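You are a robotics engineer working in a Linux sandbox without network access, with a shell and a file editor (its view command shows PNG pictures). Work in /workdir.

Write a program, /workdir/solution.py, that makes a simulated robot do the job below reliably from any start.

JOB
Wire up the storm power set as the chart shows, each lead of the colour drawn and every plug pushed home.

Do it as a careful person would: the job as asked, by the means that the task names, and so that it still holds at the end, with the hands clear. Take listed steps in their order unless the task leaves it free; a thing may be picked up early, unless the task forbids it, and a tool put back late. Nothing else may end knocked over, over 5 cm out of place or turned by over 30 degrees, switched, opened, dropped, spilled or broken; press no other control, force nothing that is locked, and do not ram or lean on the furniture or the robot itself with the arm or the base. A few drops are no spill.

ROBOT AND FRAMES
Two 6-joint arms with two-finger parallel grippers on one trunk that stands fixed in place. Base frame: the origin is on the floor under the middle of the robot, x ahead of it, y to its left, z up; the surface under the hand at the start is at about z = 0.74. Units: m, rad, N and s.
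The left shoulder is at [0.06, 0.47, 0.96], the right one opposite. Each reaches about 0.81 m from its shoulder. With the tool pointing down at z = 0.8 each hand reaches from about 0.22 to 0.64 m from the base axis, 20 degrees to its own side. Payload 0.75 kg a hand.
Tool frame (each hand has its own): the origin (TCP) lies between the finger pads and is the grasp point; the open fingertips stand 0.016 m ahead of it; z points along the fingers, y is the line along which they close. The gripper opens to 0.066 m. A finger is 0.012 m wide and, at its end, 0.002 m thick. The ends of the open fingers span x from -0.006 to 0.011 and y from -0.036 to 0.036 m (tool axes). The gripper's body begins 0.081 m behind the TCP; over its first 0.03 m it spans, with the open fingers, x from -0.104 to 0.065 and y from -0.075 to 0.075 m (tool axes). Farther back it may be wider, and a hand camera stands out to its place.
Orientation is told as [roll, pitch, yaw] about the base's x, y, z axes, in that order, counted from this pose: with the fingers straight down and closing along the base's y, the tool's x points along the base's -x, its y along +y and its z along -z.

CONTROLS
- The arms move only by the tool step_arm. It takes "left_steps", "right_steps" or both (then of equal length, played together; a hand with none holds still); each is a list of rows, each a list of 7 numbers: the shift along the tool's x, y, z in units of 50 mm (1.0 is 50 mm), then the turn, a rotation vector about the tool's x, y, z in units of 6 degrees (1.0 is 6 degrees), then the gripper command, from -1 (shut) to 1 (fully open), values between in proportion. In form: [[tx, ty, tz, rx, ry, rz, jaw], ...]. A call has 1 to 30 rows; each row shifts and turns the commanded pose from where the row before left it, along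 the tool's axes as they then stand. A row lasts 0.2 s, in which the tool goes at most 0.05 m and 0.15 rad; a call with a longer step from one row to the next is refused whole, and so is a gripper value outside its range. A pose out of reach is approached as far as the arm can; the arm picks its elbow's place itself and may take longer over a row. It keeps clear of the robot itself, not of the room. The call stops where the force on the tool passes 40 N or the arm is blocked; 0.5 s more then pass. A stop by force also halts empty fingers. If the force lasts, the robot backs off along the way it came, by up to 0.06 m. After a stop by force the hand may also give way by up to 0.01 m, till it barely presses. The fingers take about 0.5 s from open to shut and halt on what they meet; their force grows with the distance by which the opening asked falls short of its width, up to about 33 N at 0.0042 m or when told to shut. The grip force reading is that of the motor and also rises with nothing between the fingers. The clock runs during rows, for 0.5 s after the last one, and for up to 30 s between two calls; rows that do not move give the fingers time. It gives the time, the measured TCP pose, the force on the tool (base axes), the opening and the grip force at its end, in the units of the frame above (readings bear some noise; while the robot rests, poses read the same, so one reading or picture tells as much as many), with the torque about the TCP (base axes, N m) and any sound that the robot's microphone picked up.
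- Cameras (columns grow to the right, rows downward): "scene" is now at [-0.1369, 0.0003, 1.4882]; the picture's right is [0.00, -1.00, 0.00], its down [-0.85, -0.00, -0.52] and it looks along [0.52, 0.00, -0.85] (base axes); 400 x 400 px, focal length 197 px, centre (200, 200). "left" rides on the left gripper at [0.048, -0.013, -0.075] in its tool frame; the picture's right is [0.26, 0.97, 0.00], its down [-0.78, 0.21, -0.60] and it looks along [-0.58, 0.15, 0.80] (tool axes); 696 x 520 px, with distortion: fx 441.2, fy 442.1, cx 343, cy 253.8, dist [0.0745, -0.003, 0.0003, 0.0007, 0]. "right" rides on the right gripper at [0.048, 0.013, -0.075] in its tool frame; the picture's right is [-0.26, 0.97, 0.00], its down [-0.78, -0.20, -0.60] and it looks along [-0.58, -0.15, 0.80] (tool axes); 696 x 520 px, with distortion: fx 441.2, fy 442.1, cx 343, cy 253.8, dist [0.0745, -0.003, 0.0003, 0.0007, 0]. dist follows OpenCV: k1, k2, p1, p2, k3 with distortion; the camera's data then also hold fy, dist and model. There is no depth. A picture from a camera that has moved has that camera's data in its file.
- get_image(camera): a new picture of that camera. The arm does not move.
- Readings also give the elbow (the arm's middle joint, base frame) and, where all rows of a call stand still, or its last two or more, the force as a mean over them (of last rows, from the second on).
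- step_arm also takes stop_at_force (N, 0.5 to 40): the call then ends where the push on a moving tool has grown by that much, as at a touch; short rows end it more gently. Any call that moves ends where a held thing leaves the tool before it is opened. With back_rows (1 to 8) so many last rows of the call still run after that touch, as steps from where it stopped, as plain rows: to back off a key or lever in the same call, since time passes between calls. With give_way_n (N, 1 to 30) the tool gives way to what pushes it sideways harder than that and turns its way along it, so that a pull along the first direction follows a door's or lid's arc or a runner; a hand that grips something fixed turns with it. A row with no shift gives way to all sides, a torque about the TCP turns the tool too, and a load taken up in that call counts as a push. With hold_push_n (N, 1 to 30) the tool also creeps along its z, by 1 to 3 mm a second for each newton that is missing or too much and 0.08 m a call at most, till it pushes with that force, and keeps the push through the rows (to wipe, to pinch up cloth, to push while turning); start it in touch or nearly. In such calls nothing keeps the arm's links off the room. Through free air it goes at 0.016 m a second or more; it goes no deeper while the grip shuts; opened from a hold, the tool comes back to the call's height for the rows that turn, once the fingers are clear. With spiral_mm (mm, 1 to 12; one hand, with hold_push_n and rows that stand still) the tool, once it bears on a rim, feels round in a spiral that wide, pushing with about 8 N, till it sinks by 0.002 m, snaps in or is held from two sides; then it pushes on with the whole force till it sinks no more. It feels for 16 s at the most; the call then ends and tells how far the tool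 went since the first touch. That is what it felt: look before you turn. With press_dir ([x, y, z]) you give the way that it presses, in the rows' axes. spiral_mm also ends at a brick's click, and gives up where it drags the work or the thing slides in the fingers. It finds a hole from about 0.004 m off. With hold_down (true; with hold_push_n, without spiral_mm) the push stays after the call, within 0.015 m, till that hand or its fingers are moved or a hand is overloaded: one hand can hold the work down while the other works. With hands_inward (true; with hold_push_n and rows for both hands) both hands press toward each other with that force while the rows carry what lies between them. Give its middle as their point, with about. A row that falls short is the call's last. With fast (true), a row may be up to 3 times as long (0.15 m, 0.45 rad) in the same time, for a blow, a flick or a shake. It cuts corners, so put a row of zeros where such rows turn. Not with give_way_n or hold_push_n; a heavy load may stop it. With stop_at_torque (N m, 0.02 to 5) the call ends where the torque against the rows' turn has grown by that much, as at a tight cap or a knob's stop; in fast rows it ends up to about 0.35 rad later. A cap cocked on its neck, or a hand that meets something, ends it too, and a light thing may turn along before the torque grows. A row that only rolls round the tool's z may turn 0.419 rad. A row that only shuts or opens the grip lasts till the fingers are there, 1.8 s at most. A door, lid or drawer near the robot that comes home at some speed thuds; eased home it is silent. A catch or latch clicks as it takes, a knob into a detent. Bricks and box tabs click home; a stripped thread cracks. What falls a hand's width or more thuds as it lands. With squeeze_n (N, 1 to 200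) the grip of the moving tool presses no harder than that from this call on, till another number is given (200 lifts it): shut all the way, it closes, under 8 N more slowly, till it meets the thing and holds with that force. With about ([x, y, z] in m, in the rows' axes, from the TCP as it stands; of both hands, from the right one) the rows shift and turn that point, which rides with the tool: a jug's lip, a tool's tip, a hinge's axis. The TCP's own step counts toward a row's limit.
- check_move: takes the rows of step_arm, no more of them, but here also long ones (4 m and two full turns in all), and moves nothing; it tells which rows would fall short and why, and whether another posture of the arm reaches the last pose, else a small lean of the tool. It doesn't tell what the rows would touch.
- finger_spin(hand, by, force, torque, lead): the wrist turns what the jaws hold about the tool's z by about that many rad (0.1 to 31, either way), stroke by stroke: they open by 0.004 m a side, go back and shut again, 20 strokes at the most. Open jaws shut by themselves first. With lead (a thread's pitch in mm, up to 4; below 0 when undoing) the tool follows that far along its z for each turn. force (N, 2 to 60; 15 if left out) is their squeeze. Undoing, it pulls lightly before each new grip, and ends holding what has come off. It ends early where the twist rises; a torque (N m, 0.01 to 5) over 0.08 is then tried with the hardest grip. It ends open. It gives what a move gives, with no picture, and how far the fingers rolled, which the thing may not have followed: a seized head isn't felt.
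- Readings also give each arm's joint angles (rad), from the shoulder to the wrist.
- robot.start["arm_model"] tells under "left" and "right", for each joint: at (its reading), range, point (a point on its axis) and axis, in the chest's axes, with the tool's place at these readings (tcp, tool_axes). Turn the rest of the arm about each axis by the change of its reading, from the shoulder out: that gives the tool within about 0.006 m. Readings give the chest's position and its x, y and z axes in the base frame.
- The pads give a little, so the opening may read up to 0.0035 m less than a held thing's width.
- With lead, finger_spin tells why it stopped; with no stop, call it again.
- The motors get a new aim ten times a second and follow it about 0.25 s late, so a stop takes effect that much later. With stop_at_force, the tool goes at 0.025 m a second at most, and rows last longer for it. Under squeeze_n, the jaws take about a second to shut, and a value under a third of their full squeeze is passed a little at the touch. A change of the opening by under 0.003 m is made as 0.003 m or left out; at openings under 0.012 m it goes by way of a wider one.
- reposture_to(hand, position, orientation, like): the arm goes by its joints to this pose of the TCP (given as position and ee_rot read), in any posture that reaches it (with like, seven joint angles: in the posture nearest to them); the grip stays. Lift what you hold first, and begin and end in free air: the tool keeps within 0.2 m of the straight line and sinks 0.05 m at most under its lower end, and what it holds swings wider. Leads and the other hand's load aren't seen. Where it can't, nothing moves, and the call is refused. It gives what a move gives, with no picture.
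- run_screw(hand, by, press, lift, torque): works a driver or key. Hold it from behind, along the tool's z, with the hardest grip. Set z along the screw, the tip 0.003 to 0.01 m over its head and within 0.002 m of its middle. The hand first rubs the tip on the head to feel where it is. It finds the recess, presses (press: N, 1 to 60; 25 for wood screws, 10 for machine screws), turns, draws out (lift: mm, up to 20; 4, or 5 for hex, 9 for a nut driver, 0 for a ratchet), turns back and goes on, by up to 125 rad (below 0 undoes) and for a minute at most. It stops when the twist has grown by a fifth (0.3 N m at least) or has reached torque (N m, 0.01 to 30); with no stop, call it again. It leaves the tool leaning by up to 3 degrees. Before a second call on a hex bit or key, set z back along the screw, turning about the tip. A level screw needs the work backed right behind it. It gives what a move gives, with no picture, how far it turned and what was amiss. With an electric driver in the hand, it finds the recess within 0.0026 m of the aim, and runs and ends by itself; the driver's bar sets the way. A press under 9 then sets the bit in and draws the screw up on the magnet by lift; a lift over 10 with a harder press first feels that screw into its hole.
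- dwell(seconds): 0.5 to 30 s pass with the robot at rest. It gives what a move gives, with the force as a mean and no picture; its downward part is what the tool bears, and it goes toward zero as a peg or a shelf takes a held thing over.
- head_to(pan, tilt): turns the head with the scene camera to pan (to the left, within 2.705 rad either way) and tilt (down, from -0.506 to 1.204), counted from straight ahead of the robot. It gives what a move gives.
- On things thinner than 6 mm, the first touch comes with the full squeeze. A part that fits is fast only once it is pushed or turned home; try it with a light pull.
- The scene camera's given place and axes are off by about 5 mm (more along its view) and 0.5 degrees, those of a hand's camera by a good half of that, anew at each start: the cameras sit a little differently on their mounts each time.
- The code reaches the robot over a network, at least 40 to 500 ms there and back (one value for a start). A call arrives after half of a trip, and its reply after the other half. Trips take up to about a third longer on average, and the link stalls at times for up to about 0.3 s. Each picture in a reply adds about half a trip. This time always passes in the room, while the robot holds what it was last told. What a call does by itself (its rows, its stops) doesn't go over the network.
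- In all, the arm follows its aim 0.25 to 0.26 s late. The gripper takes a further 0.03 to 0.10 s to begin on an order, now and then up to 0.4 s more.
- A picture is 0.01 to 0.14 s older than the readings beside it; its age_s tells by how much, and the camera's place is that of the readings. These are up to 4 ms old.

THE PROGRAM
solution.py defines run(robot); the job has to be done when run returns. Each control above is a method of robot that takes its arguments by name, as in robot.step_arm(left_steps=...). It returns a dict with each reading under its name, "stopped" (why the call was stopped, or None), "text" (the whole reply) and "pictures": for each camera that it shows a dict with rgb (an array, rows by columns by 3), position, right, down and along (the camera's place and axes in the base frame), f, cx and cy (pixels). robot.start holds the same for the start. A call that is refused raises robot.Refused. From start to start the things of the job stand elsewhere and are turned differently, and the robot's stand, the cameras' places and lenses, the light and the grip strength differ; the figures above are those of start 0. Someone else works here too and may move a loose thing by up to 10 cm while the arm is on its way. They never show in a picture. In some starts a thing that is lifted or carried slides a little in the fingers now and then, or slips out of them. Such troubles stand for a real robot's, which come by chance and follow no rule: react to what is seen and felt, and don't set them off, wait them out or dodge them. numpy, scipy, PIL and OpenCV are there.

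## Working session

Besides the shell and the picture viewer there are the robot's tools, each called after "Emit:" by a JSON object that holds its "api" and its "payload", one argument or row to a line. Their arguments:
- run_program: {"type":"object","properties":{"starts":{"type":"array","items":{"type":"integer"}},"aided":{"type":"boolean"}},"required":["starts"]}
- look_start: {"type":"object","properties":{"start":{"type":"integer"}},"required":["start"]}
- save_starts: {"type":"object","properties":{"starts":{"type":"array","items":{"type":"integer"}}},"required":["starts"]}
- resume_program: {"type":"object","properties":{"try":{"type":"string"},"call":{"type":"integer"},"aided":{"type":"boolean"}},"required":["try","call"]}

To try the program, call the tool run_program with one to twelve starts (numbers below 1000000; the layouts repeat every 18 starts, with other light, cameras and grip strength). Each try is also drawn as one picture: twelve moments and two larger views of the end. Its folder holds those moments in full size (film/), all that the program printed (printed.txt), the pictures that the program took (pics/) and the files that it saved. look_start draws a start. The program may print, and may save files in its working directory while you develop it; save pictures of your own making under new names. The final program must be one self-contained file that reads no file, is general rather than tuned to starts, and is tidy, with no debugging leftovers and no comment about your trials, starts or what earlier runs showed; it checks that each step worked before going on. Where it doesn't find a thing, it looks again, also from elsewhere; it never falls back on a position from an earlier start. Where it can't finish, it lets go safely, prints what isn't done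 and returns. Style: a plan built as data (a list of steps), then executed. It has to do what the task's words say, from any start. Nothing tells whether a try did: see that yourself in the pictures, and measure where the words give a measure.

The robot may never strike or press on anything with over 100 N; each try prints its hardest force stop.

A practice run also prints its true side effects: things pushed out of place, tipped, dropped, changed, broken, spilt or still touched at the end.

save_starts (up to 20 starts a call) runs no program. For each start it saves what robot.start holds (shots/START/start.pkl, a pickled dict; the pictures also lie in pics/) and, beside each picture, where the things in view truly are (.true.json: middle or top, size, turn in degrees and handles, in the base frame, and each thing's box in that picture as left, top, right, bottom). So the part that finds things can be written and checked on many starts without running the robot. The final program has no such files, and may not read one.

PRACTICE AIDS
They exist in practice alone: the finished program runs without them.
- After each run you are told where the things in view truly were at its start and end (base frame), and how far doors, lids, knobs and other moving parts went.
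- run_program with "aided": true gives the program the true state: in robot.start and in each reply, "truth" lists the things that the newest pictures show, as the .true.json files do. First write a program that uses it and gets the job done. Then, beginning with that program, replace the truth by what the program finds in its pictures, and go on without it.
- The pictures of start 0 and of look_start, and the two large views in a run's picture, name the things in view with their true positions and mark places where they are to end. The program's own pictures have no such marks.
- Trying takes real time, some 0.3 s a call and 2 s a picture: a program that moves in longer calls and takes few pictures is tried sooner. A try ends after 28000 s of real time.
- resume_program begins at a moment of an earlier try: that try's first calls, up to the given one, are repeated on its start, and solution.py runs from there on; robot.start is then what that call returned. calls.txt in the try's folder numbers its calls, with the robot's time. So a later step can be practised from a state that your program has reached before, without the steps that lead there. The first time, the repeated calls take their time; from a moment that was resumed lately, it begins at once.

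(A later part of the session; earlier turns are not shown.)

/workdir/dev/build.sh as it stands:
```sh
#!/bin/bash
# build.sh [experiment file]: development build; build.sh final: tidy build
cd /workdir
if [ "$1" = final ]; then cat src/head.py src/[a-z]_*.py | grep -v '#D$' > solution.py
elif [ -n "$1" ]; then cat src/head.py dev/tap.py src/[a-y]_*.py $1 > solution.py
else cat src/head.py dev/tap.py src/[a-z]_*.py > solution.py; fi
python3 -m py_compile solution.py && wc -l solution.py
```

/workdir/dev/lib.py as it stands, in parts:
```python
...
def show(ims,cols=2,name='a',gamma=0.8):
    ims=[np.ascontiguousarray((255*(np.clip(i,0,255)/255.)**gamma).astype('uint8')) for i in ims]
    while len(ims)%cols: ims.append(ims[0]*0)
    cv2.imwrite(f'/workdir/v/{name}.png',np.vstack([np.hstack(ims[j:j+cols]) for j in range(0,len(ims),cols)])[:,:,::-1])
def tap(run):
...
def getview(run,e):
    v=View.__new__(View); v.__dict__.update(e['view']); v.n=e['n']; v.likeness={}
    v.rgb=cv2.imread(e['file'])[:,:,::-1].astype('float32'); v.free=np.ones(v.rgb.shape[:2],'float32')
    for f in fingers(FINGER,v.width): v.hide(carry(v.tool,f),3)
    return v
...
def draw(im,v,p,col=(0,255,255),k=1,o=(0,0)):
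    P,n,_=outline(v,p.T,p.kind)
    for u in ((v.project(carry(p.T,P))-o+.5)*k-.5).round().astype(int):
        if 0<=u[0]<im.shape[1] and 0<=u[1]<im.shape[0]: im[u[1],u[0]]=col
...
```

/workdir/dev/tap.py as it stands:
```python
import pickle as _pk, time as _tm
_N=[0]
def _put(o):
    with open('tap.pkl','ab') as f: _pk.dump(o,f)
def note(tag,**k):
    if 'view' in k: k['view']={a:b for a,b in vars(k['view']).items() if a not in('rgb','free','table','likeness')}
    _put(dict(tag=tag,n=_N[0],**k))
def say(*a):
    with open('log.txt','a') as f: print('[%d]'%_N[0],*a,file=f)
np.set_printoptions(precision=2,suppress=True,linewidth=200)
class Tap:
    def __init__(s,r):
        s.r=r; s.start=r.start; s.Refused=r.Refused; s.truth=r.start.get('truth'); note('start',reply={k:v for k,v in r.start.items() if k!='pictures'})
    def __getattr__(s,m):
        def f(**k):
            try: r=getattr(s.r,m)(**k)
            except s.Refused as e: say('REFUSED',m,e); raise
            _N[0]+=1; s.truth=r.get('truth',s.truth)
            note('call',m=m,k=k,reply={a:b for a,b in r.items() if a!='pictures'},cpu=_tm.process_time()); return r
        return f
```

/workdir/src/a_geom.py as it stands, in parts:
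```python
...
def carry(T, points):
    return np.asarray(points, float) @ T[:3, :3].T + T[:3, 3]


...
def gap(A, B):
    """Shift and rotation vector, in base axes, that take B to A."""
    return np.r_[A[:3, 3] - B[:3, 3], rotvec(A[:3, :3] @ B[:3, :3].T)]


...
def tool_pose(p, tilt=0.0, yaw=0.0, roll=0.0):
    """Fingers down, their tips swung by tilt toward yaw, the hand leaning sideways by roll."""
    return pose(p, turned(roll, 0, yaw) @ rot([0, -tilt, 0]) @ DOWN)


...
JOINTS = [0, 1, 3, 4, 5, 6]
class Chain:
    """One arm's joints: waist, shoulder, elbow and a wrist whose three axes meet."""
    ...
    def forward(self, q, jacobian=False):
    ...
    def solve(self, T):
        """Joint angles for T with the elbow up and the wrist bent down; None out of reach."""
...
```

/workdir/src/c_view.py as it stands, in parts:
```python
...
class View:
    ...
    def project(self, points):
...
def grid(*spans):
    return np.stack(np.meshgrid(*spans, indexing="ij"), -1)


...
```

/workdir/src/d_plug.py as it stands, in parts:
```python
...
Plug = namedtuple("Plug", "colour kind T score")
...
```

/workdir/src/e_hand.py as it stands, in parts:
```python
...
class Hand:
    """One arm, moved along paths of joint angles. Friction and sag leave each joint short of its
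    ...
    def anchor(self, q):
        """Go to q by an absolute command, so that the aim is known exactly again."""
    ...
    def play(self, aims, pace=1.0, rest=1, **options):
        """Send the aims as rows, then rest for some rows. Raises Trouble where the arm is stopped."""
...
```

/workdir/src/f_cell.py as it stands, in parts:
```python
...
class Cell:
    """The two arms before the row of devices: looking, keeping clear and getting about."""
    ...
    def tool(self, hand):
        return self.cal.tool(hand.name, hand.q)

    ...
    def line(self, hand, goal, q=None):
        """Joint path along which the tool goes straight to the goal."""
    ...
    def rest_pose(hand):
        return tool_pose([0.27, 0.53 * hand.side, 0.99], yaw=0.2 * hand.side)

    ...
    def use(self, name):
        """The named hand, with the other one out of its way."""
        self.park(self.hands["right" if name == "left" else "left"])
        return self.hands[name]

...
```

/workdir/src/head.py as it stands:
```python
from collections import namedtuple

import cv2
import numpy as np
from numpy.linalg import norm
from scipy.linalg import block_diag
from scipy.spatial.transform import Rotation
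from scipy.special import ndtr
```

```bash
cd /workdir; cut -c1-170 runs/011_start8/log.txt
```

```text
[25] ===== LAMP right (0.35, 0, 0.0)
[27] near usb 0.84 [ 1.2  -1.56 -2.94] [ 7.29  2.88 -0.49]
[29] down [-1.06  1.11  0.92  0.02 -4.12  4.69] [ 2.3  6.9 14.4]
[30] width 14.8
[30] guess [  0.38  -0.2    2.93  49.61 130.5  -12.54]
[32] lift held 0.64 [ 2.96  0.17 -3.69] [ 0.05  5.72 -0.33]
[35] s30 held 0.00 [1.12 0.76 0.58] [-0.7  -3.54 -0.51]
[35]   socket 0.99 [-1.66  0.02  0.19] [2.   0.33 0.87]
[35]   tip [-29.24  -1.53   0.45] [-0.1  -0.27 -0.07]
[37] s15 held 0.00 [1.24 1.03 1.32] [-0.72 -5.43 -0.04]
[37]   socket 0.98 [-0.22  0.19  0.23] [0.45 0.08 0.21]
[37]   tip [-13.25   0.91  -1.1 ] [-0.31  0.33  0.2 ]
[39] s4 held 0.45 [0.67 0.66 0.64] [-0.44 -3.   -0.61]
[39]   socket 0.99 [-1.59  0.13  0.62] [0.96 0.18 0.45]
[39]   tip [-2.96 -0.42  0.43] [-0.52 -2.94 -0.65]
[40]   push 2 [1.67 1.37 1.03] [-5.27 -7.06  1.35] []
[41]   push 6 [4.96 1.81 0.74] [-5.19 -7.08  1.56] []
[42] d6 held 0.00 [0.21 0.57 0.55] [-0.09 -1.21  1.22]
[42]   socket 0.93 [0.08 0.25 0.05] [1.95 0.36 1.07]
[42]   tip [4.88 1.56 0.69] [ 0.31 -0.4   0.03]
[43]   push 10 [ 5.36  3.42 -0.45] [-9.02 -8.17  1.95] []
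[44]   push 14 [ 5.64  5.08 -1.57] [-11.65  -9.47   2.29] []
[45]   push 18 [ 5.36  6.72 -2.52] [-14.08 -10.16   2.88] []
[46]   push 22 [ 5.63  7.59 -2.94] [-17.33 -11.42   2.75] []
[47]   push 26 [ 5.46 11.99 -4.89] [-20.56 -11.41   3.94] []
[48]   push 30 [ 6.15 14.11 -6.47] [-25.55 -13.6    5.1 ] []
[49]   push 34 [ 5.96 16.46 -8.05] [-28.52 -14.96   5.07] []
[50] end held 0.00 [0.2  0.26 0.21] [-0.05 -1.59  0.02]
[50]   socket 0.95 [ 2.1  -0.32 -0.53] [0.69 0.11 0.4 ]
[50]   tip [ 3.86 16.76 -7.52] [-0.15  2.04  0.67]
[51]   relaxed [ 5.3  17.7  -8.09] [-7.22 -7.51  1.16]
[55] ===== FAN right (0.5, 0, 0.0)
[57] near barrel 0.88 [ 1.22  1.19 -5.31] [-3.16 -1.89 -0.44]
[58] FAIL : insert(c,g.hand,pick(c,g,p),name)
                         ~~~~^^^^^^^
  File "solution.py", line 1020, in pick
    hand.follow(c.line(hand,goal),pace=0.6,free=False); say('down',gap(c.tool(hand),goal)*1e3,hand.force)
                ~~~~~~^^^^^^^^^^^
  File "solution.py", line 783, in line
    raise Trouble(f"out of the {hand.name} arm's reach")
<run_path>.Trouble: out of the right arm's reach

[61] ===== SUN- left (0.35, 0, 0.0)
[63] near banana 0.78 [-0.05 -1.85 -6.18] [-1.38 -2.12 -0.23]
[65] down [ 0.05 -0.86  1.68  0.29  2.31 -0.94] [-4.6  3.   3. ]
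[66] width 11.9
[66] guess [  3.38  -1.27   3.88 -38.11  -4.33   9.98]
[68] lift held 0.00 [-0.  0. -0.] [ 0. -0. -0.]
[71] s30 held 0.00 [-0. -0. -0.] [-0.  0.  0.]
[71]   tip [-32.11  -1.48  -0.9 ] [-0.21  0.18  0.04]
[73] s15 held 0.67 [-2.33 -1.   -2.01] [ 2.27 -4.18 -0.96]
[73]   tip [-17.58  -1.06  -1.32] [ 2.29 -4.31 -0.94]
[75] s4 held 0.67 [-0.11 -0.96 -0.07] [ 1.06 -1.61 -0.5 ]
[75]   tip [-3.35 -0.38  1.11] [ 1.31 -1.47 -0.78]
[77] s4 held 0.67 [-0.16  0.67  0.73] [-0.27 -0.42  0.46]
[77]   tip [-6.78  4.   -6.59] [0.25 0.05 0.66]
[79] s4 held 0.67 [ 0.58 -0.09 -1.  ] [-0.06  0.39 -0.4 ]
[79]   tip [-2.78 -1.38  0.61] [-0.48  0.01 -0.17]
[80]   push 2 [ 2.02 -0.02  0.27] [-8.54 10.25  0.66] []
[81]   push 6 [ 4.61 -0.94 -0.19] [-9.77 11.24  1.32] []
[82] d6 held 0.67 [-0.02  0.03  0.71] [ 0.74 -0.5   0.06]
[82]   socket 0.99 [ 0.4   0.   -0.07] [1.72 0.43 1.47]
[82]   tip [ 4.18 -0.9   0.73] [ 0.89 -0.39 -0.04]
[83]   push 10 [ 4.67 -1.14 -0.35] [-15.4   14.74   4.3 ] []
[84]   push 14 [ 5.08 -1.53 -0.63] [-19.12  16.27   6.89] []
[85]   push 18 [ 4.94 -2.19 -1.51] [-25.89  22.1    8.97] []
[86] end held 0.68 [-0.18  0.75 -0.17] [-1.25 -0.33  2.55]
[86]   socket 0.98 [-0.38 -0.47  0.28] [2.08 0.62 1.84]
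[86]   tip [ 5.12 -0.25 -1.85] [-0.16  1.14  2.76]
[87]   relaxed [ 4.75 -1.72 -1.37] [-11.13  11.37   2.23]
[91] ===== BAT+ right (0.35, 0, 0.0)
[94] near banana 0.87 [ 1.54  0.73 -5.04] [-0.99 -1.1  -0.62]
[96] down [ 1.66 -2.71  2.45  1.75 -6.02 -0.31] [-13.5  -9.3  18.8]
[97] width 11.9
[97] guess [ 2.31  4.8   4.33 10.56 14.85 -6.01]
[99] lift held 0.54 [-0.76  0.64 -2.03] [ 0.13 -0.41 -0.8 ]
[102] s30 held 0.67 [-0.99  0.25  0.32] [ 0.81 -0.23  0.21]
[102]   tip [-33.53   0.48  -0.62] [0.87 0.38 0.43]
[104] s15 held 0.67 [ 0.16 -0.02  0.04] [ 0.52 -0.33  0.06]
[104]   tip [-14.9   -1.39   1.26] [ 0.31 -0.9   0.04]
[106] s4 held 0.66 [-0.1   0.32  0.22] [-0.74 -0.5   0.23]
[106]   socket 0.97 [-1.18  0.13  0.71] [1.48 0.36 0.92]
[106]   tip [-2.27  1.82  0.82] [-0.7  -0.71  0.66]
[108] s4 held 0.67 [-0.27  0.1  -0.39] [ 0.42  0.71 -0.12]
[108]   socket 0.98 [-0.52  0.12  0.2 ] [1.26 0.29 0.79]
[108]   tip [-3.79  1.33 -3.32] [ 0.71  0.86 -0.01]
[110] s4 held 0.67 [ 0.19 -0.12 -0.18] [-0.18 -0.22  0.02]
[110]   tip [-7.07 -0.68 -3.95] [-0.45  0.46 -0.73]
[111]   push 2 [ 4.06  3.35 -1.78] [-5.72 -3.76  2.2 ] []
[112]   push 6 [ 5.09 -1.61 -3.53] [ 4.04  5.9  -2.26] []
[113] d6 held 0.66 [-0.05 -0.38  0.02] [ 0.66  0.74 -0.31]
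[113]   socket 0.96 [ 0.62 -0.27 -0.28] [1.69 0.37 1.08]
[113]   tip [ 4.42 -1.8  -3.44] [0.07 0.82 0.11]
[114]   push 10 [ 8.91 -0.73 -3.36] [-8.99 -6.94  1.79] []
[115]   push 14 [12.93 -0.47 -3.39] [-7.92 -6.08  1.44] []
[116]   push 18 [14.72 -0.64 -3.38] [-13.48  -8.98   4.11] []
[117]   push 22 [16.26 -0.37 -4.29] [-21.92 -15.14   9.16] []
[118]   push 26 [16.78 -0.18 -5.14] [-26.8  -17.75  13.16] []
[119] end held 0.66 [-0.65 -0.75  1.85] [ 1.24 -2.85 -1.53]
[119]   socket 0.67 [-0.6   0.17  1.  ] [2.13 0.56 1.33]
[119]   tip [16.16 -1.32 -2.47] [ 0.39 -1.45 -2.05]
[120]   relaxed [16.7  -0.18 -5.2 ] [-18.69 -13.71  13.59]
[124] ===== solar + left (0.35, 0, 0.0)
[127] near banana 0.85 [-0.77 -2.89 -6.58] [-0.64 -0.93 -1.35]
[129] down [ 1.95 -0.3   1.79 -4.1  -2.06  1.28] [-3.3  3.   3.2]
[130] width 11.9
[130] guess [ 1.69 -3.25  4.66 -6.34 -2.2   4.79]
[132] lift held 0.00 [-0.  0. -0.] [0. 0. 0.]
[135] s30 held 0.67 [-2.64 -1.52 -2.05] [-0.44 -2.09 -1.02]
[135]   tip [-33.25  -1.58  -1.66] [-0.4  -2.   -0.69]
[137] s15 held 0.68 [-0.25  0.15  0.46] [ 0.46 -0.75  0.09]
[137]   tip [-15.49   0.69   0.95] [ 0.2  -0.79 -0.33]
[139] s4 held 0.68 [ 0.35  0.44 -0.49] [-0.26  1.05  0.33]
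[139]   tip [-3.76  1.34 -1.67] [-0.12  1.01  0.07]
[141] s4 held 0.67 [-0.22 -0.47  0.13] [-0.25 -0.11 -0.26]
[141]   tip [-3.24 -1.65 -0.56] [-0.43 -0.16 -0.42]
[143] s4 held 0.68 [ 0.03  0.04 -0.15] [ 0.41 -0.2   0.05]
[143]   tip [-5.68 -0.06 -0.93] [0.5  0.03 0.14]
[144]   push 2 [1.89 0.55 1.16] [-5.29  1.14  1.63] []
[145]   push 6 [ 3.65  0.1  -1.73] [-9.43  0.86  1.25] []
[146] d6 held 0.67 [-0.03  0.22  0.04] [-0.32 -0.13  0.14]
[146]   socket 0.99 [ 0.12 -0.08 -1.07] [2.04 0.52 1.51]
[146]   tip [ 3.5   0.44 -0.58] [0.03 0.27 0.19]
[147]   push 10 [ 7.11 -0.11 -2.72] [-10.49   2.14   2.24] []
[148]   push 14 [11.08 -0.02 -2.55] [-9.1   2.34  2.08] []
[149]   push 18 [12.8   0.04 -2.53] [-17.06   2.64   6.93] []
[150]   push 22 [17.24 -0.16 -3.43] [-16.8    2.24   5.75] []
[151]   push 26 [18.23  0.06 -3.81] [-22.54   3.9    8.42] []
[152]   push 30 [18.74  0.17 -5.06] [-30.61   4.93  12.85] []
[153] end held 0.67 [-0.99 -0.19  2.72] [ 0.39 -4.81 -0.17]
[153]   tip [17.81 -0.12 -0.98] [ 1.05 -3.23  0.04]
[154]   relaxed [18.61  0.32 -5.24] [-13.99   2.24  13.55]
[158] ===== battery - right (0.35, 0, 0.0)
[161] near banana 0.70 [48.74  1.59 -5.54] [-2.31 -3.   -4.1 ]
[163] down [ 5.96  4.44  2.55  2.64 -8.17 -1.91] [-2.9 -0.8  2.4]
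[164] width 11.9
[164] guess [  7.84   6.29   3.04  41.8   38.77 -17.31]
[166] lift held 0.71 [-6.69  0.99 -4.01] [-0.08  1.34  1.37]
[169] s30 held 0.67 [ 0.16 -0.35 -0.25] [-1.84 -2.72 -0.56]
[169]   tip [-30.28  -2.63   1.35] [-10.32  -2.92  -0.73]
[171] s15 held 0.66 [ 0.01  0.08 -0.31] [ 0.58  0.03 -0.31]
[171]   socket 0.96 [ 0.02 -0.99  1.13] [2.37 0.72 1.39]
[171]   tip [-16.19   1.66  -3.06] [-8.35  0.14 -0.22]
[173] s4 held 0.66 [-0.63  0.59  2.49] [-2.24 -2.78  0.89]
[173]   socket 0.98 [-1.85  1.77  1.68] [1.31 0.4  0.89]
[173]   tip [-4.25 -1.18  2.03] [-10.55  -2.48   0.79]
[175] s4 held 0.67 [-0.78  0.27  1.51] [-0.02 -1.24  0.69]
[175]   socket 0.98 [-0.49 -0.03 -0.01] [0.8  0.26 0.57]
[175]   tip [-4.04  1.71  1.96] [-8.69 -1.38  0.71]
[177] s4 held 0.66 [ 0.46 -0.45 -1.42] [ 0.33  1.58 -0.9 ]
[177]   socket 0.99 [-0.59  0.16  0.79] [0.94 0.32 0.7 ]
[177]   tip [-2.56 -0.62 -3.14] [-8.38  1.78 -0.68]
[178]   push 2 [ 0.97 -1.71 -1.92] [ 5.23  0.31 -2.77] []
[179]   push 6 [ 5.54 -1.22 -0.63] [-4.41 -0.4   1.02] []
[180] d6 held 0.66 [ 0.92 -0.67 -3.23] [ 1.7   2.53 -0.9 ]
[180]   socket 0.96 [ 0.82 -0.32 -0.85] [1.15 0.39 0.86]
[180]   tip [ 5.62 -2.39 -3.54] [-6.76  2.57 -1.25]
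[181]   push 10 [ 9.62 -1.49 -1.87] [-6.53  0.03  1.96] []
[182]   push 14 [11.31 -1.56 -1.94] [-11.8    0.71   4.15] []
[183]   push 18 [11.98 -1.6  -2.01] [-15.2    1.04   6.44] []
[184]   push 22 [13.36 -1.34 -2.74] [-19.64  -0.37   8.81] []
[185]   push 26 [15.38 -1.27 -4.09] [-29.4   -1.97  13.09] []
[186] end held 0.67 [ 0.61 -0.57 -2.25] [ 1.65  0.28 -1.68]
[186]   socket 0.45 [-0.1  -0.1  -0.16] [1.81 0.55 1.36]
[186]   tip [15.93 -2.65 -6.25] [-7.42  2.02 -0.78]
[187]   relaxed [15.13 -1.28 -3.95] [-16.08  -1.91  12.71]
```

```bash
cd /workdir && cat >> dev/lib.py <<'E'
def looks(run):
    T=tap(run); L={e['n']:e for e in T if e['tag']=='look'}; return T,L
def hcrop(v,p=None,size=(300,330),k=1.5,text='',extra=None):
    c=v.project(carry(v.tool,[-0.006,0,0.008])); o=c-np.array(size)/k/2
    im=cv2.warpAffine(v.rgb,np.array([[k,0,(.5-o[0])*k-.5],[0,k,(.5-o[1])*k-.5]]),size,flags=cv2.INTER_CUBIC)
    if p is not None: draw(im,v,p,k=k,o=o)
    if extra is not None:
        for u in ((v.project(extra)-o+.5)*k-.5).round().astype(int):
            if 0<=u[0]<im.shape[1] and 0<=u[1]<im.shape[0]: im[u[1],u[0]]=(255,0,255)
    im=im[::-1,::-1].copy(); cv2.putText(im,text,(1,11),0,.42,(255,255,0)); return im
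E
cat > dev/t20.py <<'E'
from lib import *
run=sys.argv[1]; T,L=looks(run); want=list(map(int,sys.argv[2].split(','))); ims=[]
for n in want:
    v=getview(run,L[n]); h=[e for e in T if e['tag']=='held' and e['n']==n]
    p=Plug(*h[0]['held']) if h else None
    ims.append(hcrop(v,p._replace(T=v.tool@p.T) if p else None,text=str(n)))
show(ims,5,gamma=0.7)
E
rm -f v/a.png; cd dev; python3 t20.py 011_start8 32,39,42,50,54,68,73,82,86,90,99,106,113,119,123
```

```text
Traceback (most recent call last):
  File "/workdir/dev/t20.py", line 4, in <module>
    v=getview(run,L[n]); h=[e for e in T if e['tag']=='held' and e['n']==n]
                  ~^^^
KeyError: 54
```

View /workdir/v/a.png

```text
The path /workdir/v/a.png does not exist. Please provide a valid path.
```

```bash
cd /workdir/dev; sed -i 's/    v=getview(run,L\[n\]); h=/    n=min(L,key=lambda m:abs(m-n)); v=getview(run,L[n]); h=/' t20.py; python3 t20.py 011_start8 32,39,42,50,55,68,73,82,86,91,99,106,113,119,124
```

```text
(no output)
```

View /workdir/v/a.png

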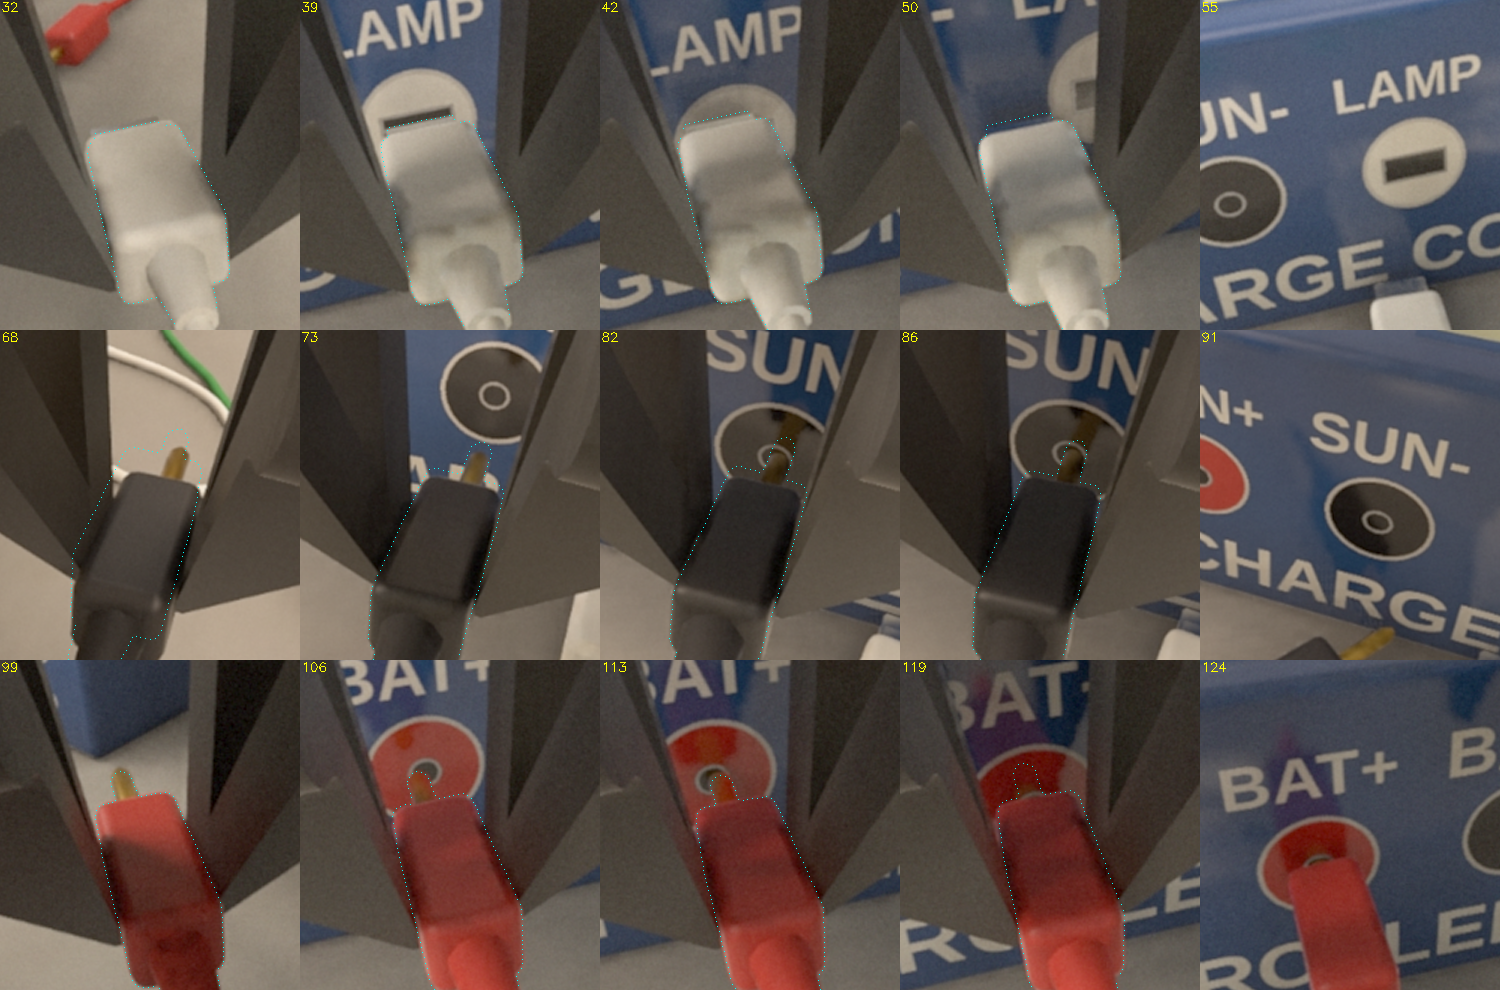

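```bash
cd /workdir/dev; cat > t21.py <<'E'
from lib import *
np.set_printoptions(precision=1,suppress=True,linewidth=220,formatter={'float':lambda x:'%6.1f'%x})
T=tap(sys.argv[1]); a,b=int(sys.argv[2]),int(sys.argv[3]); prev=None
for e in T:
    if e['tag']=='follow':
        if a<=e['n']<=b and prev is not None:
            print(e['n'],'want',(e['path'][-1]-prev['q'])*1e3,'dq',(e['q']-prev['q'])*1e3,'aim-q',(e['aim']-e['q'])*1e3)
        prev=e
E
python3 t21.py 011_start8 69 81; echo; python3 t21.py 011_start8 100 112;echo; python3 t21.py 011_start8 133 146
```

```text
69 want [ 444.5  345.5 -642.3 -831.0  147.7 2917.4] dq [ 443.9  349.7 -643.0 -821.2  153.7 2902.4] aim-q [   1.6   -3.0  -15.7   -5.1    0.2    8.6]
70 want [ -30.1   37.6  -82.6    4.5   23.2  -33.7] dq [ -27.1   38.1  -81.6    8.6   21.2  -30.7] aim-q [  -2.1   -3.5  -16.7   -1.2    2.3   -4.2]
72 want [ -25.3   35.0  -71.9    6.9   28.5  -39.7] dq [ -24.5   34.1  -67.5    3.4   24.9  -35.9] aim-q [  -2.9   -2.6  -21.0    2.4    5.9   -8.0]
74 want [ -48.9   37.5 -103.6  112.9   59.1  -88.6] dq [ -51.0   39.2 -110.5  114.4   67.7  -98.1] aim-q [  -0.9   -4.4  -14.1    0.8   -2.7    1.5]
76 want [ -10.5   -3.0    3.2   37.0   -3.7   -6.9] dq [ -10.3    0.4   19.7   36.4  -10.6   -1.5] aim-q [  -1.0  -41.6  -13.6    1.3    4.9   -3.8]
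78 want [  -1.3    7.1  -36.8    7.1   22.9  -19.5] dq [  -0.4    2.8  -32.0    4.7   13.5  -12.0] aim-q [  -2.0   -0.0  -25.6    3.8    9.4   -6.0]
80 want [  -5.7   18.9  -35.7   -3.3   22.7   -6.1] dq [  -4.2   20.1  -38.5   -8.2   26.1   -7.5] aim-q [  -2.5   -1.3  -22.8    0.2    6.0   -4.5]
81 want [  -6.9   12.7  -25.0    7.2    9.2   -7.0] dq [  -4.1   15.2  -29.9    7.3   14.9   -7.0] aim-q [  -3.8   -2.5  -20.7    3.7    3.7   -6.0]

100 want [ 501.0  224.1 -424.9 -876.3  285.8 2196.6] dq [ 493.9  229.9 -421.2 -873.2  286.1 2188.9] aim-q [   6.9   -1.7  -18.1   -5.1    5.7    8.8]
101 want [ -26.4   27.2  -68.3   17.3   18.5  -47.2] dq [ -26.3   25.6  -65.4   32.4   19.8  -61.2] aim-q [   0.1   -0.1  -21.0   -3.4    4.4    2.5]
103 want [ -22.9   37.5  -73.3   -0.9   38.7  -27.8] dq [ -20.5   32.2  -63.6  -18.0   34.1  -13.1] aim-q [  -2.3    5.2  -30.8    6.0    9.1  -12.3]
105 want [ -18.1   31.2  -62.5   30.8   35.5  -48.2] dq [ -17.0   31.0  -65.3   29.2   34.2  -53.6] aim-q [  -3.4    5.4  -27.9    5.1   10.3   -6.9]
107 want [  -5.5   -6.0   10.2   20.4   -6.2   -3.6] dq [  -6.0   -0.3    8.1   26.1  -13.0   -7.3] aim-q [  -2.9  -43.7   -1.6   -0.7   -2.1   -3.2]
109 want [   6.4   -7.3    7.0  -27.4    4.9   21.0] dq [   9.9   -0.2    3.7  -20.4   15.8   31.3] aim-q [   2.2  -45.1    1.7   -2.6    2.2    1.9]
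111 want [ -14.1    3.7  -20.0    6.0   -3.0  -30.9] dq [ -12.0   16.9  -37.5    3.4   -0.7  -34.7] aim-q [  -6.4   -7.8   -8.2   -0.8   -8.8   -3.5]
112 want [  -8.0   -5.2    1.9    6.3    3.2   -6.3] dq [  -7.4   -0.7    6.6   -0.5    1.5   -9.0] aim-q [  -5.0  -42.5   -3.0    3.4    3.9   -4.6]

133 want [-200.2  -84.9  207.4 -1018.2 -445.7 2714.4] dq [-206.8  -85.2  206.9 -1014.0 -441.9 2709.3] aim-q [  -4.7    0.2    3.1   -1.7  -10.7    2.7]
134 want [ -16.4   38.4  -71.7   63.4   21.3  -85.4] dq [ -14.7   38.3  -71.2   59.0   24.2  -74.3] aim-q [  -6.4    0.3   -8.9    7.1   -4.5  -16.9]
136 want [ -23.0   36.5  -97.1  114.0   85.9 -127.3] dq [ -28.3   33.6  -92.8  129.7   79.4 -152.4] aim-q [  -1.0    3.2  -13.2   -8.6    2.0    8.3]
138 want [ -11.7   28.9  -56.0   46.0   35.1  -49.7] dq [ -13.4   30.3  -53.7   42.4   31.0  -52.6] aim-q [   0.7    1.8  -15.5   -5.0    6.1    6.0]
140 want [   7.7   -6.8   12.5  -35.0  -18.4   38.3] dq [   7.6   -2.9    9.4  -28.5  -21.8   30.6] aim-q [   5.7  -37.3    3.5  -11.4   -4.2   15.1]
142 want [   1.6   -2.2   -0.3  -15.6   10.0   20.2] dq [   3.9   -2.4    2.7  -17.5   12.2   25.6] aim-q [   3.3  -37.0    0.5   -9.4    5.3    9.7]
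144 want [ -12.1   11.9  -27.2   35.4    7.4  -45.2] dq [ -10.2   10.1  -31.6   28.7   20.7  -37.1] aim-q [  -2.2    2.1  -11.0   -0.1   -8.0   -1.2]
145 want [  -5.3   10.1  -11.4   13.0   -6.6  -17.9] dq [  -1.4   11.8   -8.9    4.2   -0.9   -6.7] aim-q [  -4.2   -1.4  -17.9    1.9  -10.8   -4.2]
```

```bash
cd /workdir && cat > dev/e3.py <<'E'
def run(robot):
    robot=Tap(robot); h=Hand(robot,'left'); r=Hand(robot,'right'); r.anchor(r.chain.solve(Cell.rest_pose(r)))
    q0=h.chain.solve(tool_pose([0.44,0.13,0.83],0.35)); h.anchor(q0)
    def go(a,tag,**k):
        h.play([a],**k); note('id',what=tag,aim=h.aim.copy(),q=h.q.copy(),raw=np.array(h.reply['left_joint angles'])[JOINTS],t=h.reply['clock'])
    go(q0,'start')
    for j,step in enumerate([.002,.006,.004,.003,.003,.003]):
        a=q0.copy()
        for s in [1]*10+[-1]*20+[1]*10:
            a=a.copy(); a[j]+=s*step; go(a,'j%d'%j,rest=0)
    d=h.chain.solve(tool_pose([0.441,0.13,0.83],0.35))-q0
    for tag,mm,n,pace in (('x1',1,30,1),('x4',4,10,1),('x12',12,5,0.6),('x12slow',12,5,0.05)):
        go(q0-d*(mm*n/2+15),'back')
        for k in range(n+1): go(q0+d*mm*(k-n/2),tag,pace=pace if k else 1)
        for k in range(3): go(h.aim,'wait',rest=5)
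E
dev/build.sh dev/e3.py
```

```text
1023 solution.py
```

Emit:
{"api": "run_program", "payload": {
  "starts": [8],
  "aided": true
}}

```text
start 8: the program ran to its end; ended at 280 s after 313 calls; force stops 0; side effects: none; picture: runs/012_start8/film.png
truly, at the start (base frame, m): red lead middle [0.363, 0.342, 0.742]; red plug middle [0.322, 0.208, 0.746], turned 153.0 degrees; red plug middle [0.279, 0.229, 0.746], turned 153.0 degrees; green lead middle [0.316, 0.024, 0.742]; green plug middle [0.329, 0.141, 0.746], turned 5.0 degrees; black lead middle [0.446, 0.295, 0.742]; black plug middle [0.433, 0.155, 0.746], turned 157.0 degrees; black plug middle [0.388, 0.173, 0.746], turned 157.0 degrees; red lead middle [0.336, -0.36, 0.743]; red plug middle [0.397, -0.231, 0.746], turned -32.0 degrees; red plug middle [0.433, -0.263, 0.746], turned -31.0 degrees; white lead middle [0.407, 0.031, 0.742]; white plug middle [0.438, -0.082, 0.746], turned -176.0 degrees; white plug middle [0.39, -0.085, 0.746], turned -177.0 degrees; black lead middle [0.289, -0.42, 0.743]; black plug middle [0.281, -0.283, 0.746], turned -6.0 degrees
truly, at the end (base frame, m): red lead middle [0.363, 0.342, 0.742]; red plug middle [0.322, 0.208, 0.746], turned 153.0 degrees; red plug middle [0.279, 0.229, 0.746], turned 153.0 degrees; green lead middle [0.316, 0.024, 0.742]; green plug middle [0.329, 0.141, 0.746], turned 5.0 degrees; black lead middle [0.446, 0.295, 0.742]; black plug middle [0.433, 0.155, 0.746], turned 157.0 degrees; black plug middle [0.388, 0.173, 0.746], turned 157.0 degrees; red lead middle [0.336, -0.36, 0.743]; white lead middle [0.407, 0.031, 0.742]; white plug middle [0.438, -0.082, 0.746], turned -176.0 degrees; white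 plug middle [0.39, -0.085, 0.746], turned -177.0 degrees; black lead middle [0.289, -0.42, 0.743]; wiring chart middle [0.735, -0.083, 0.918], turned -97.0 degrees
```

```bash
cd /workdir/dev; cat > t22.py <<'E'
from lib import *
import matplotlib; matplotlib.use('Agg'); import matplotlib.pyplot as plt
E=[e for e in tap(sys.argv[1]) if e['tag']=='id']
A=np.array([e['aim'] for e in E]);Q=np.array([e['q'] for e in E]);R=np.array([e['raw'] for e in E])
f,ax=plt.subplots(6,1,figsize=(15,11),sharex=True)
for j in range(6):
    ax[j].plot((A[:,j]-Q[:,j])*1e3,'.-'); ax[j].plot(np.clip((A[:,j]-A[0,j])*1e3/3,-25,25),'k:',lw=.7); ax[j].grid()
plt.tight_layout(); plt.savefig('/workdir/v/a.png',dpi=90)
E
rm -f ../v/a.png; python3 t22.py $(ls ../runs | tail -1)
```

```text
Traceback (most recent call last):
  File "/workdir/dev/t22.py", line 2, in <module>
    import matplotlib; matplotlib.use('Agg'); import matplotlib.pyplot as plt
    ^^^^^^^^^^^^^^^^^
ModuleNotFoundError: No module named 'matplotlib'
```

View /workdir/v/a.png

```text
The path /workdir/v/a.png does not exist. Please provide a valid path.
```

```bash
cd /workdir/dev; cat >> lib.py <<'E'
def plot(rows,W=1500,H=150,name='a'):
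    out=[]
    for series in rows:
        im=np.full((H,W,3),255,'uint8'); lo=min(np.nanmin(s) for s in series); hi=max(np.nanmax(s) for s in series)+1e-9
        Y=lambda y:int(H-6-(y-lo)/(hi-lo)*(H-12)); st=10**np.floor(np.log10(hi-lo)); st=st if (hi-lo)/st>3 else st/2
        for g in np.arange(np.ceil(lo/st)*st,hi,st): cv2.line(im,(30,Y(g)),(W,Y(g)),(215,215,215)); cv2.putText(im,'%g'%round(g,6),(0,Y(g)+4),0,.35,(0,0,0))
        for s,c in zip(series,[(200,0,0),(0,0,200),(0,150,0),(0,0,0),(200,0,200),(0,160,160)]):
            P=np.array([[35+i*(W-40)/max(len(s)-1,1),Y(y)] for i,y in enumerate(s)]).astype('int32'); cv2.polylines(im,[P],False,c)
            for p in P: cv2.circle(im,tuple(map(int,p)),1,c,-1)
        im[-1]=0; out.append(im)
    cv2.imwrite(f'/workdir/v/{name}.png',np.vstack(out))
E
cat > t22.py <<'E'
from lib import *
E=[e for e in tap(sys.argv[1]) if e['tag']=='id']
A=np.array([e['aim'] for e in E]);Q=np.array([e['q'] for e in E]);R=np.array([e['raw'] for e in E])
plot([[(A[:,j]-Q[:,j])*1e3,np.clip((A[:,j]-A[0,j])*1e3/3,-20,20)] for j in range(6)])
E
rm -f ../v/a.png; python3 t22.py 012_start8
```

```text
(no output)
```

View /workdir/v/a.png

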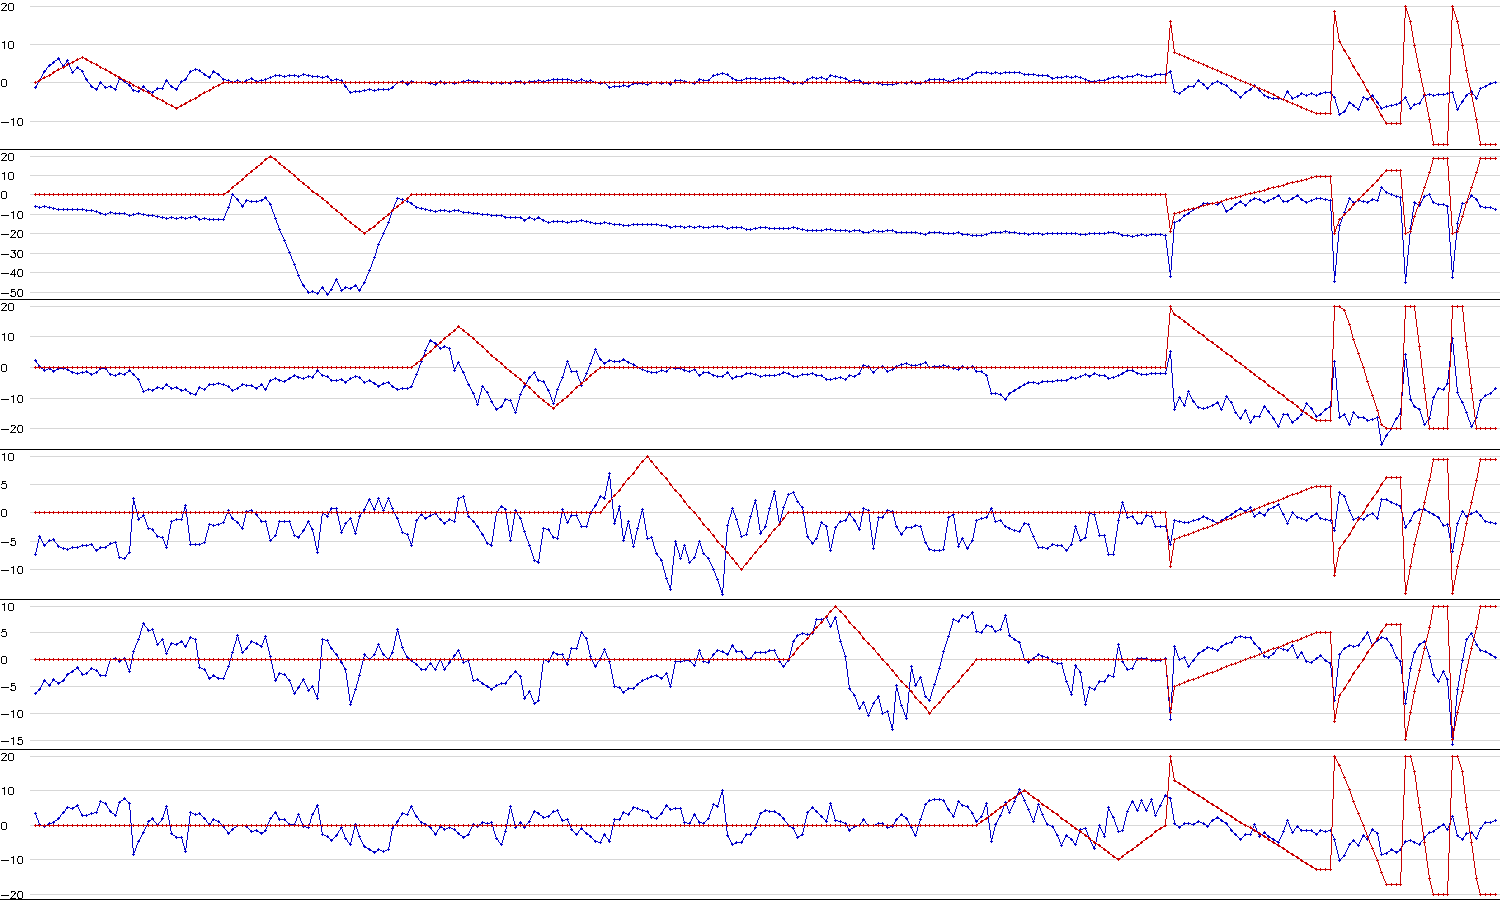

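```bash
cd /workdir/dev; cat > t23.py <<'E'
from lib import *
T=tap(sys.argv[1]); E=[e for e in T if e['tag']=='id']; ch=Chain(T[0]['reply'],'left')
D=np.array([gap(ch.forward(e['q']),ch.forward(e['aim'])) for e in E])*1e3
plot([[D[:,j]] for j in range(6)])
W=[e['what'] for e in E]
for w in dict.fromkeys(W):
    i=[k for k in range(1,len(W)) if W[k]==w==W[k-1]]
    if i: print(w,len(i),np.std(D[i]-D[np.array(i)-1],0),'dt %.2f'%np.mean([E[k]['t']-E[k-1]['t'] for k in i]))
E
rm -f ../v/a.png; python3 t23.py 012_start8
```

```text
j0 39 [0.49 0.55 0.22 1.1  1.63 2.27] dt 0.79
j1 39 [0.59 0.59 2.12 4.   3.82 1.72] dt 0.81
j2 39 [0.82 0.87 0.95 2.47 2.78 1.64] dt 0.80
j3 39 [0.56 0.26 0.2  1.59 2.85 2.18] dt 0.79
j4 39 [0.44 0.59 0.17 2.86 2.28 1.94] dt 0.80
j5 39 [0.38 0.33 0.22 1.79 1.71 3.29] dt 0.79
x1 30 [0.52 0.55 0.58 0.82 0.76 0.77] dt 0.99
wait 8 [0.15 0.16 0.11 0.57 0.03 0.89] dt 1.80
x4 10 [0.77 0.8  1.26 2.39 1.46 0.91] dt 0.98
x12 5 [0.57 0.86 2.4  4.38 3.67 0.18] dt 1.00
x12slow 5 [0.88 0.74 1.83 3.85 3.28 0.35] dt 2.00
```

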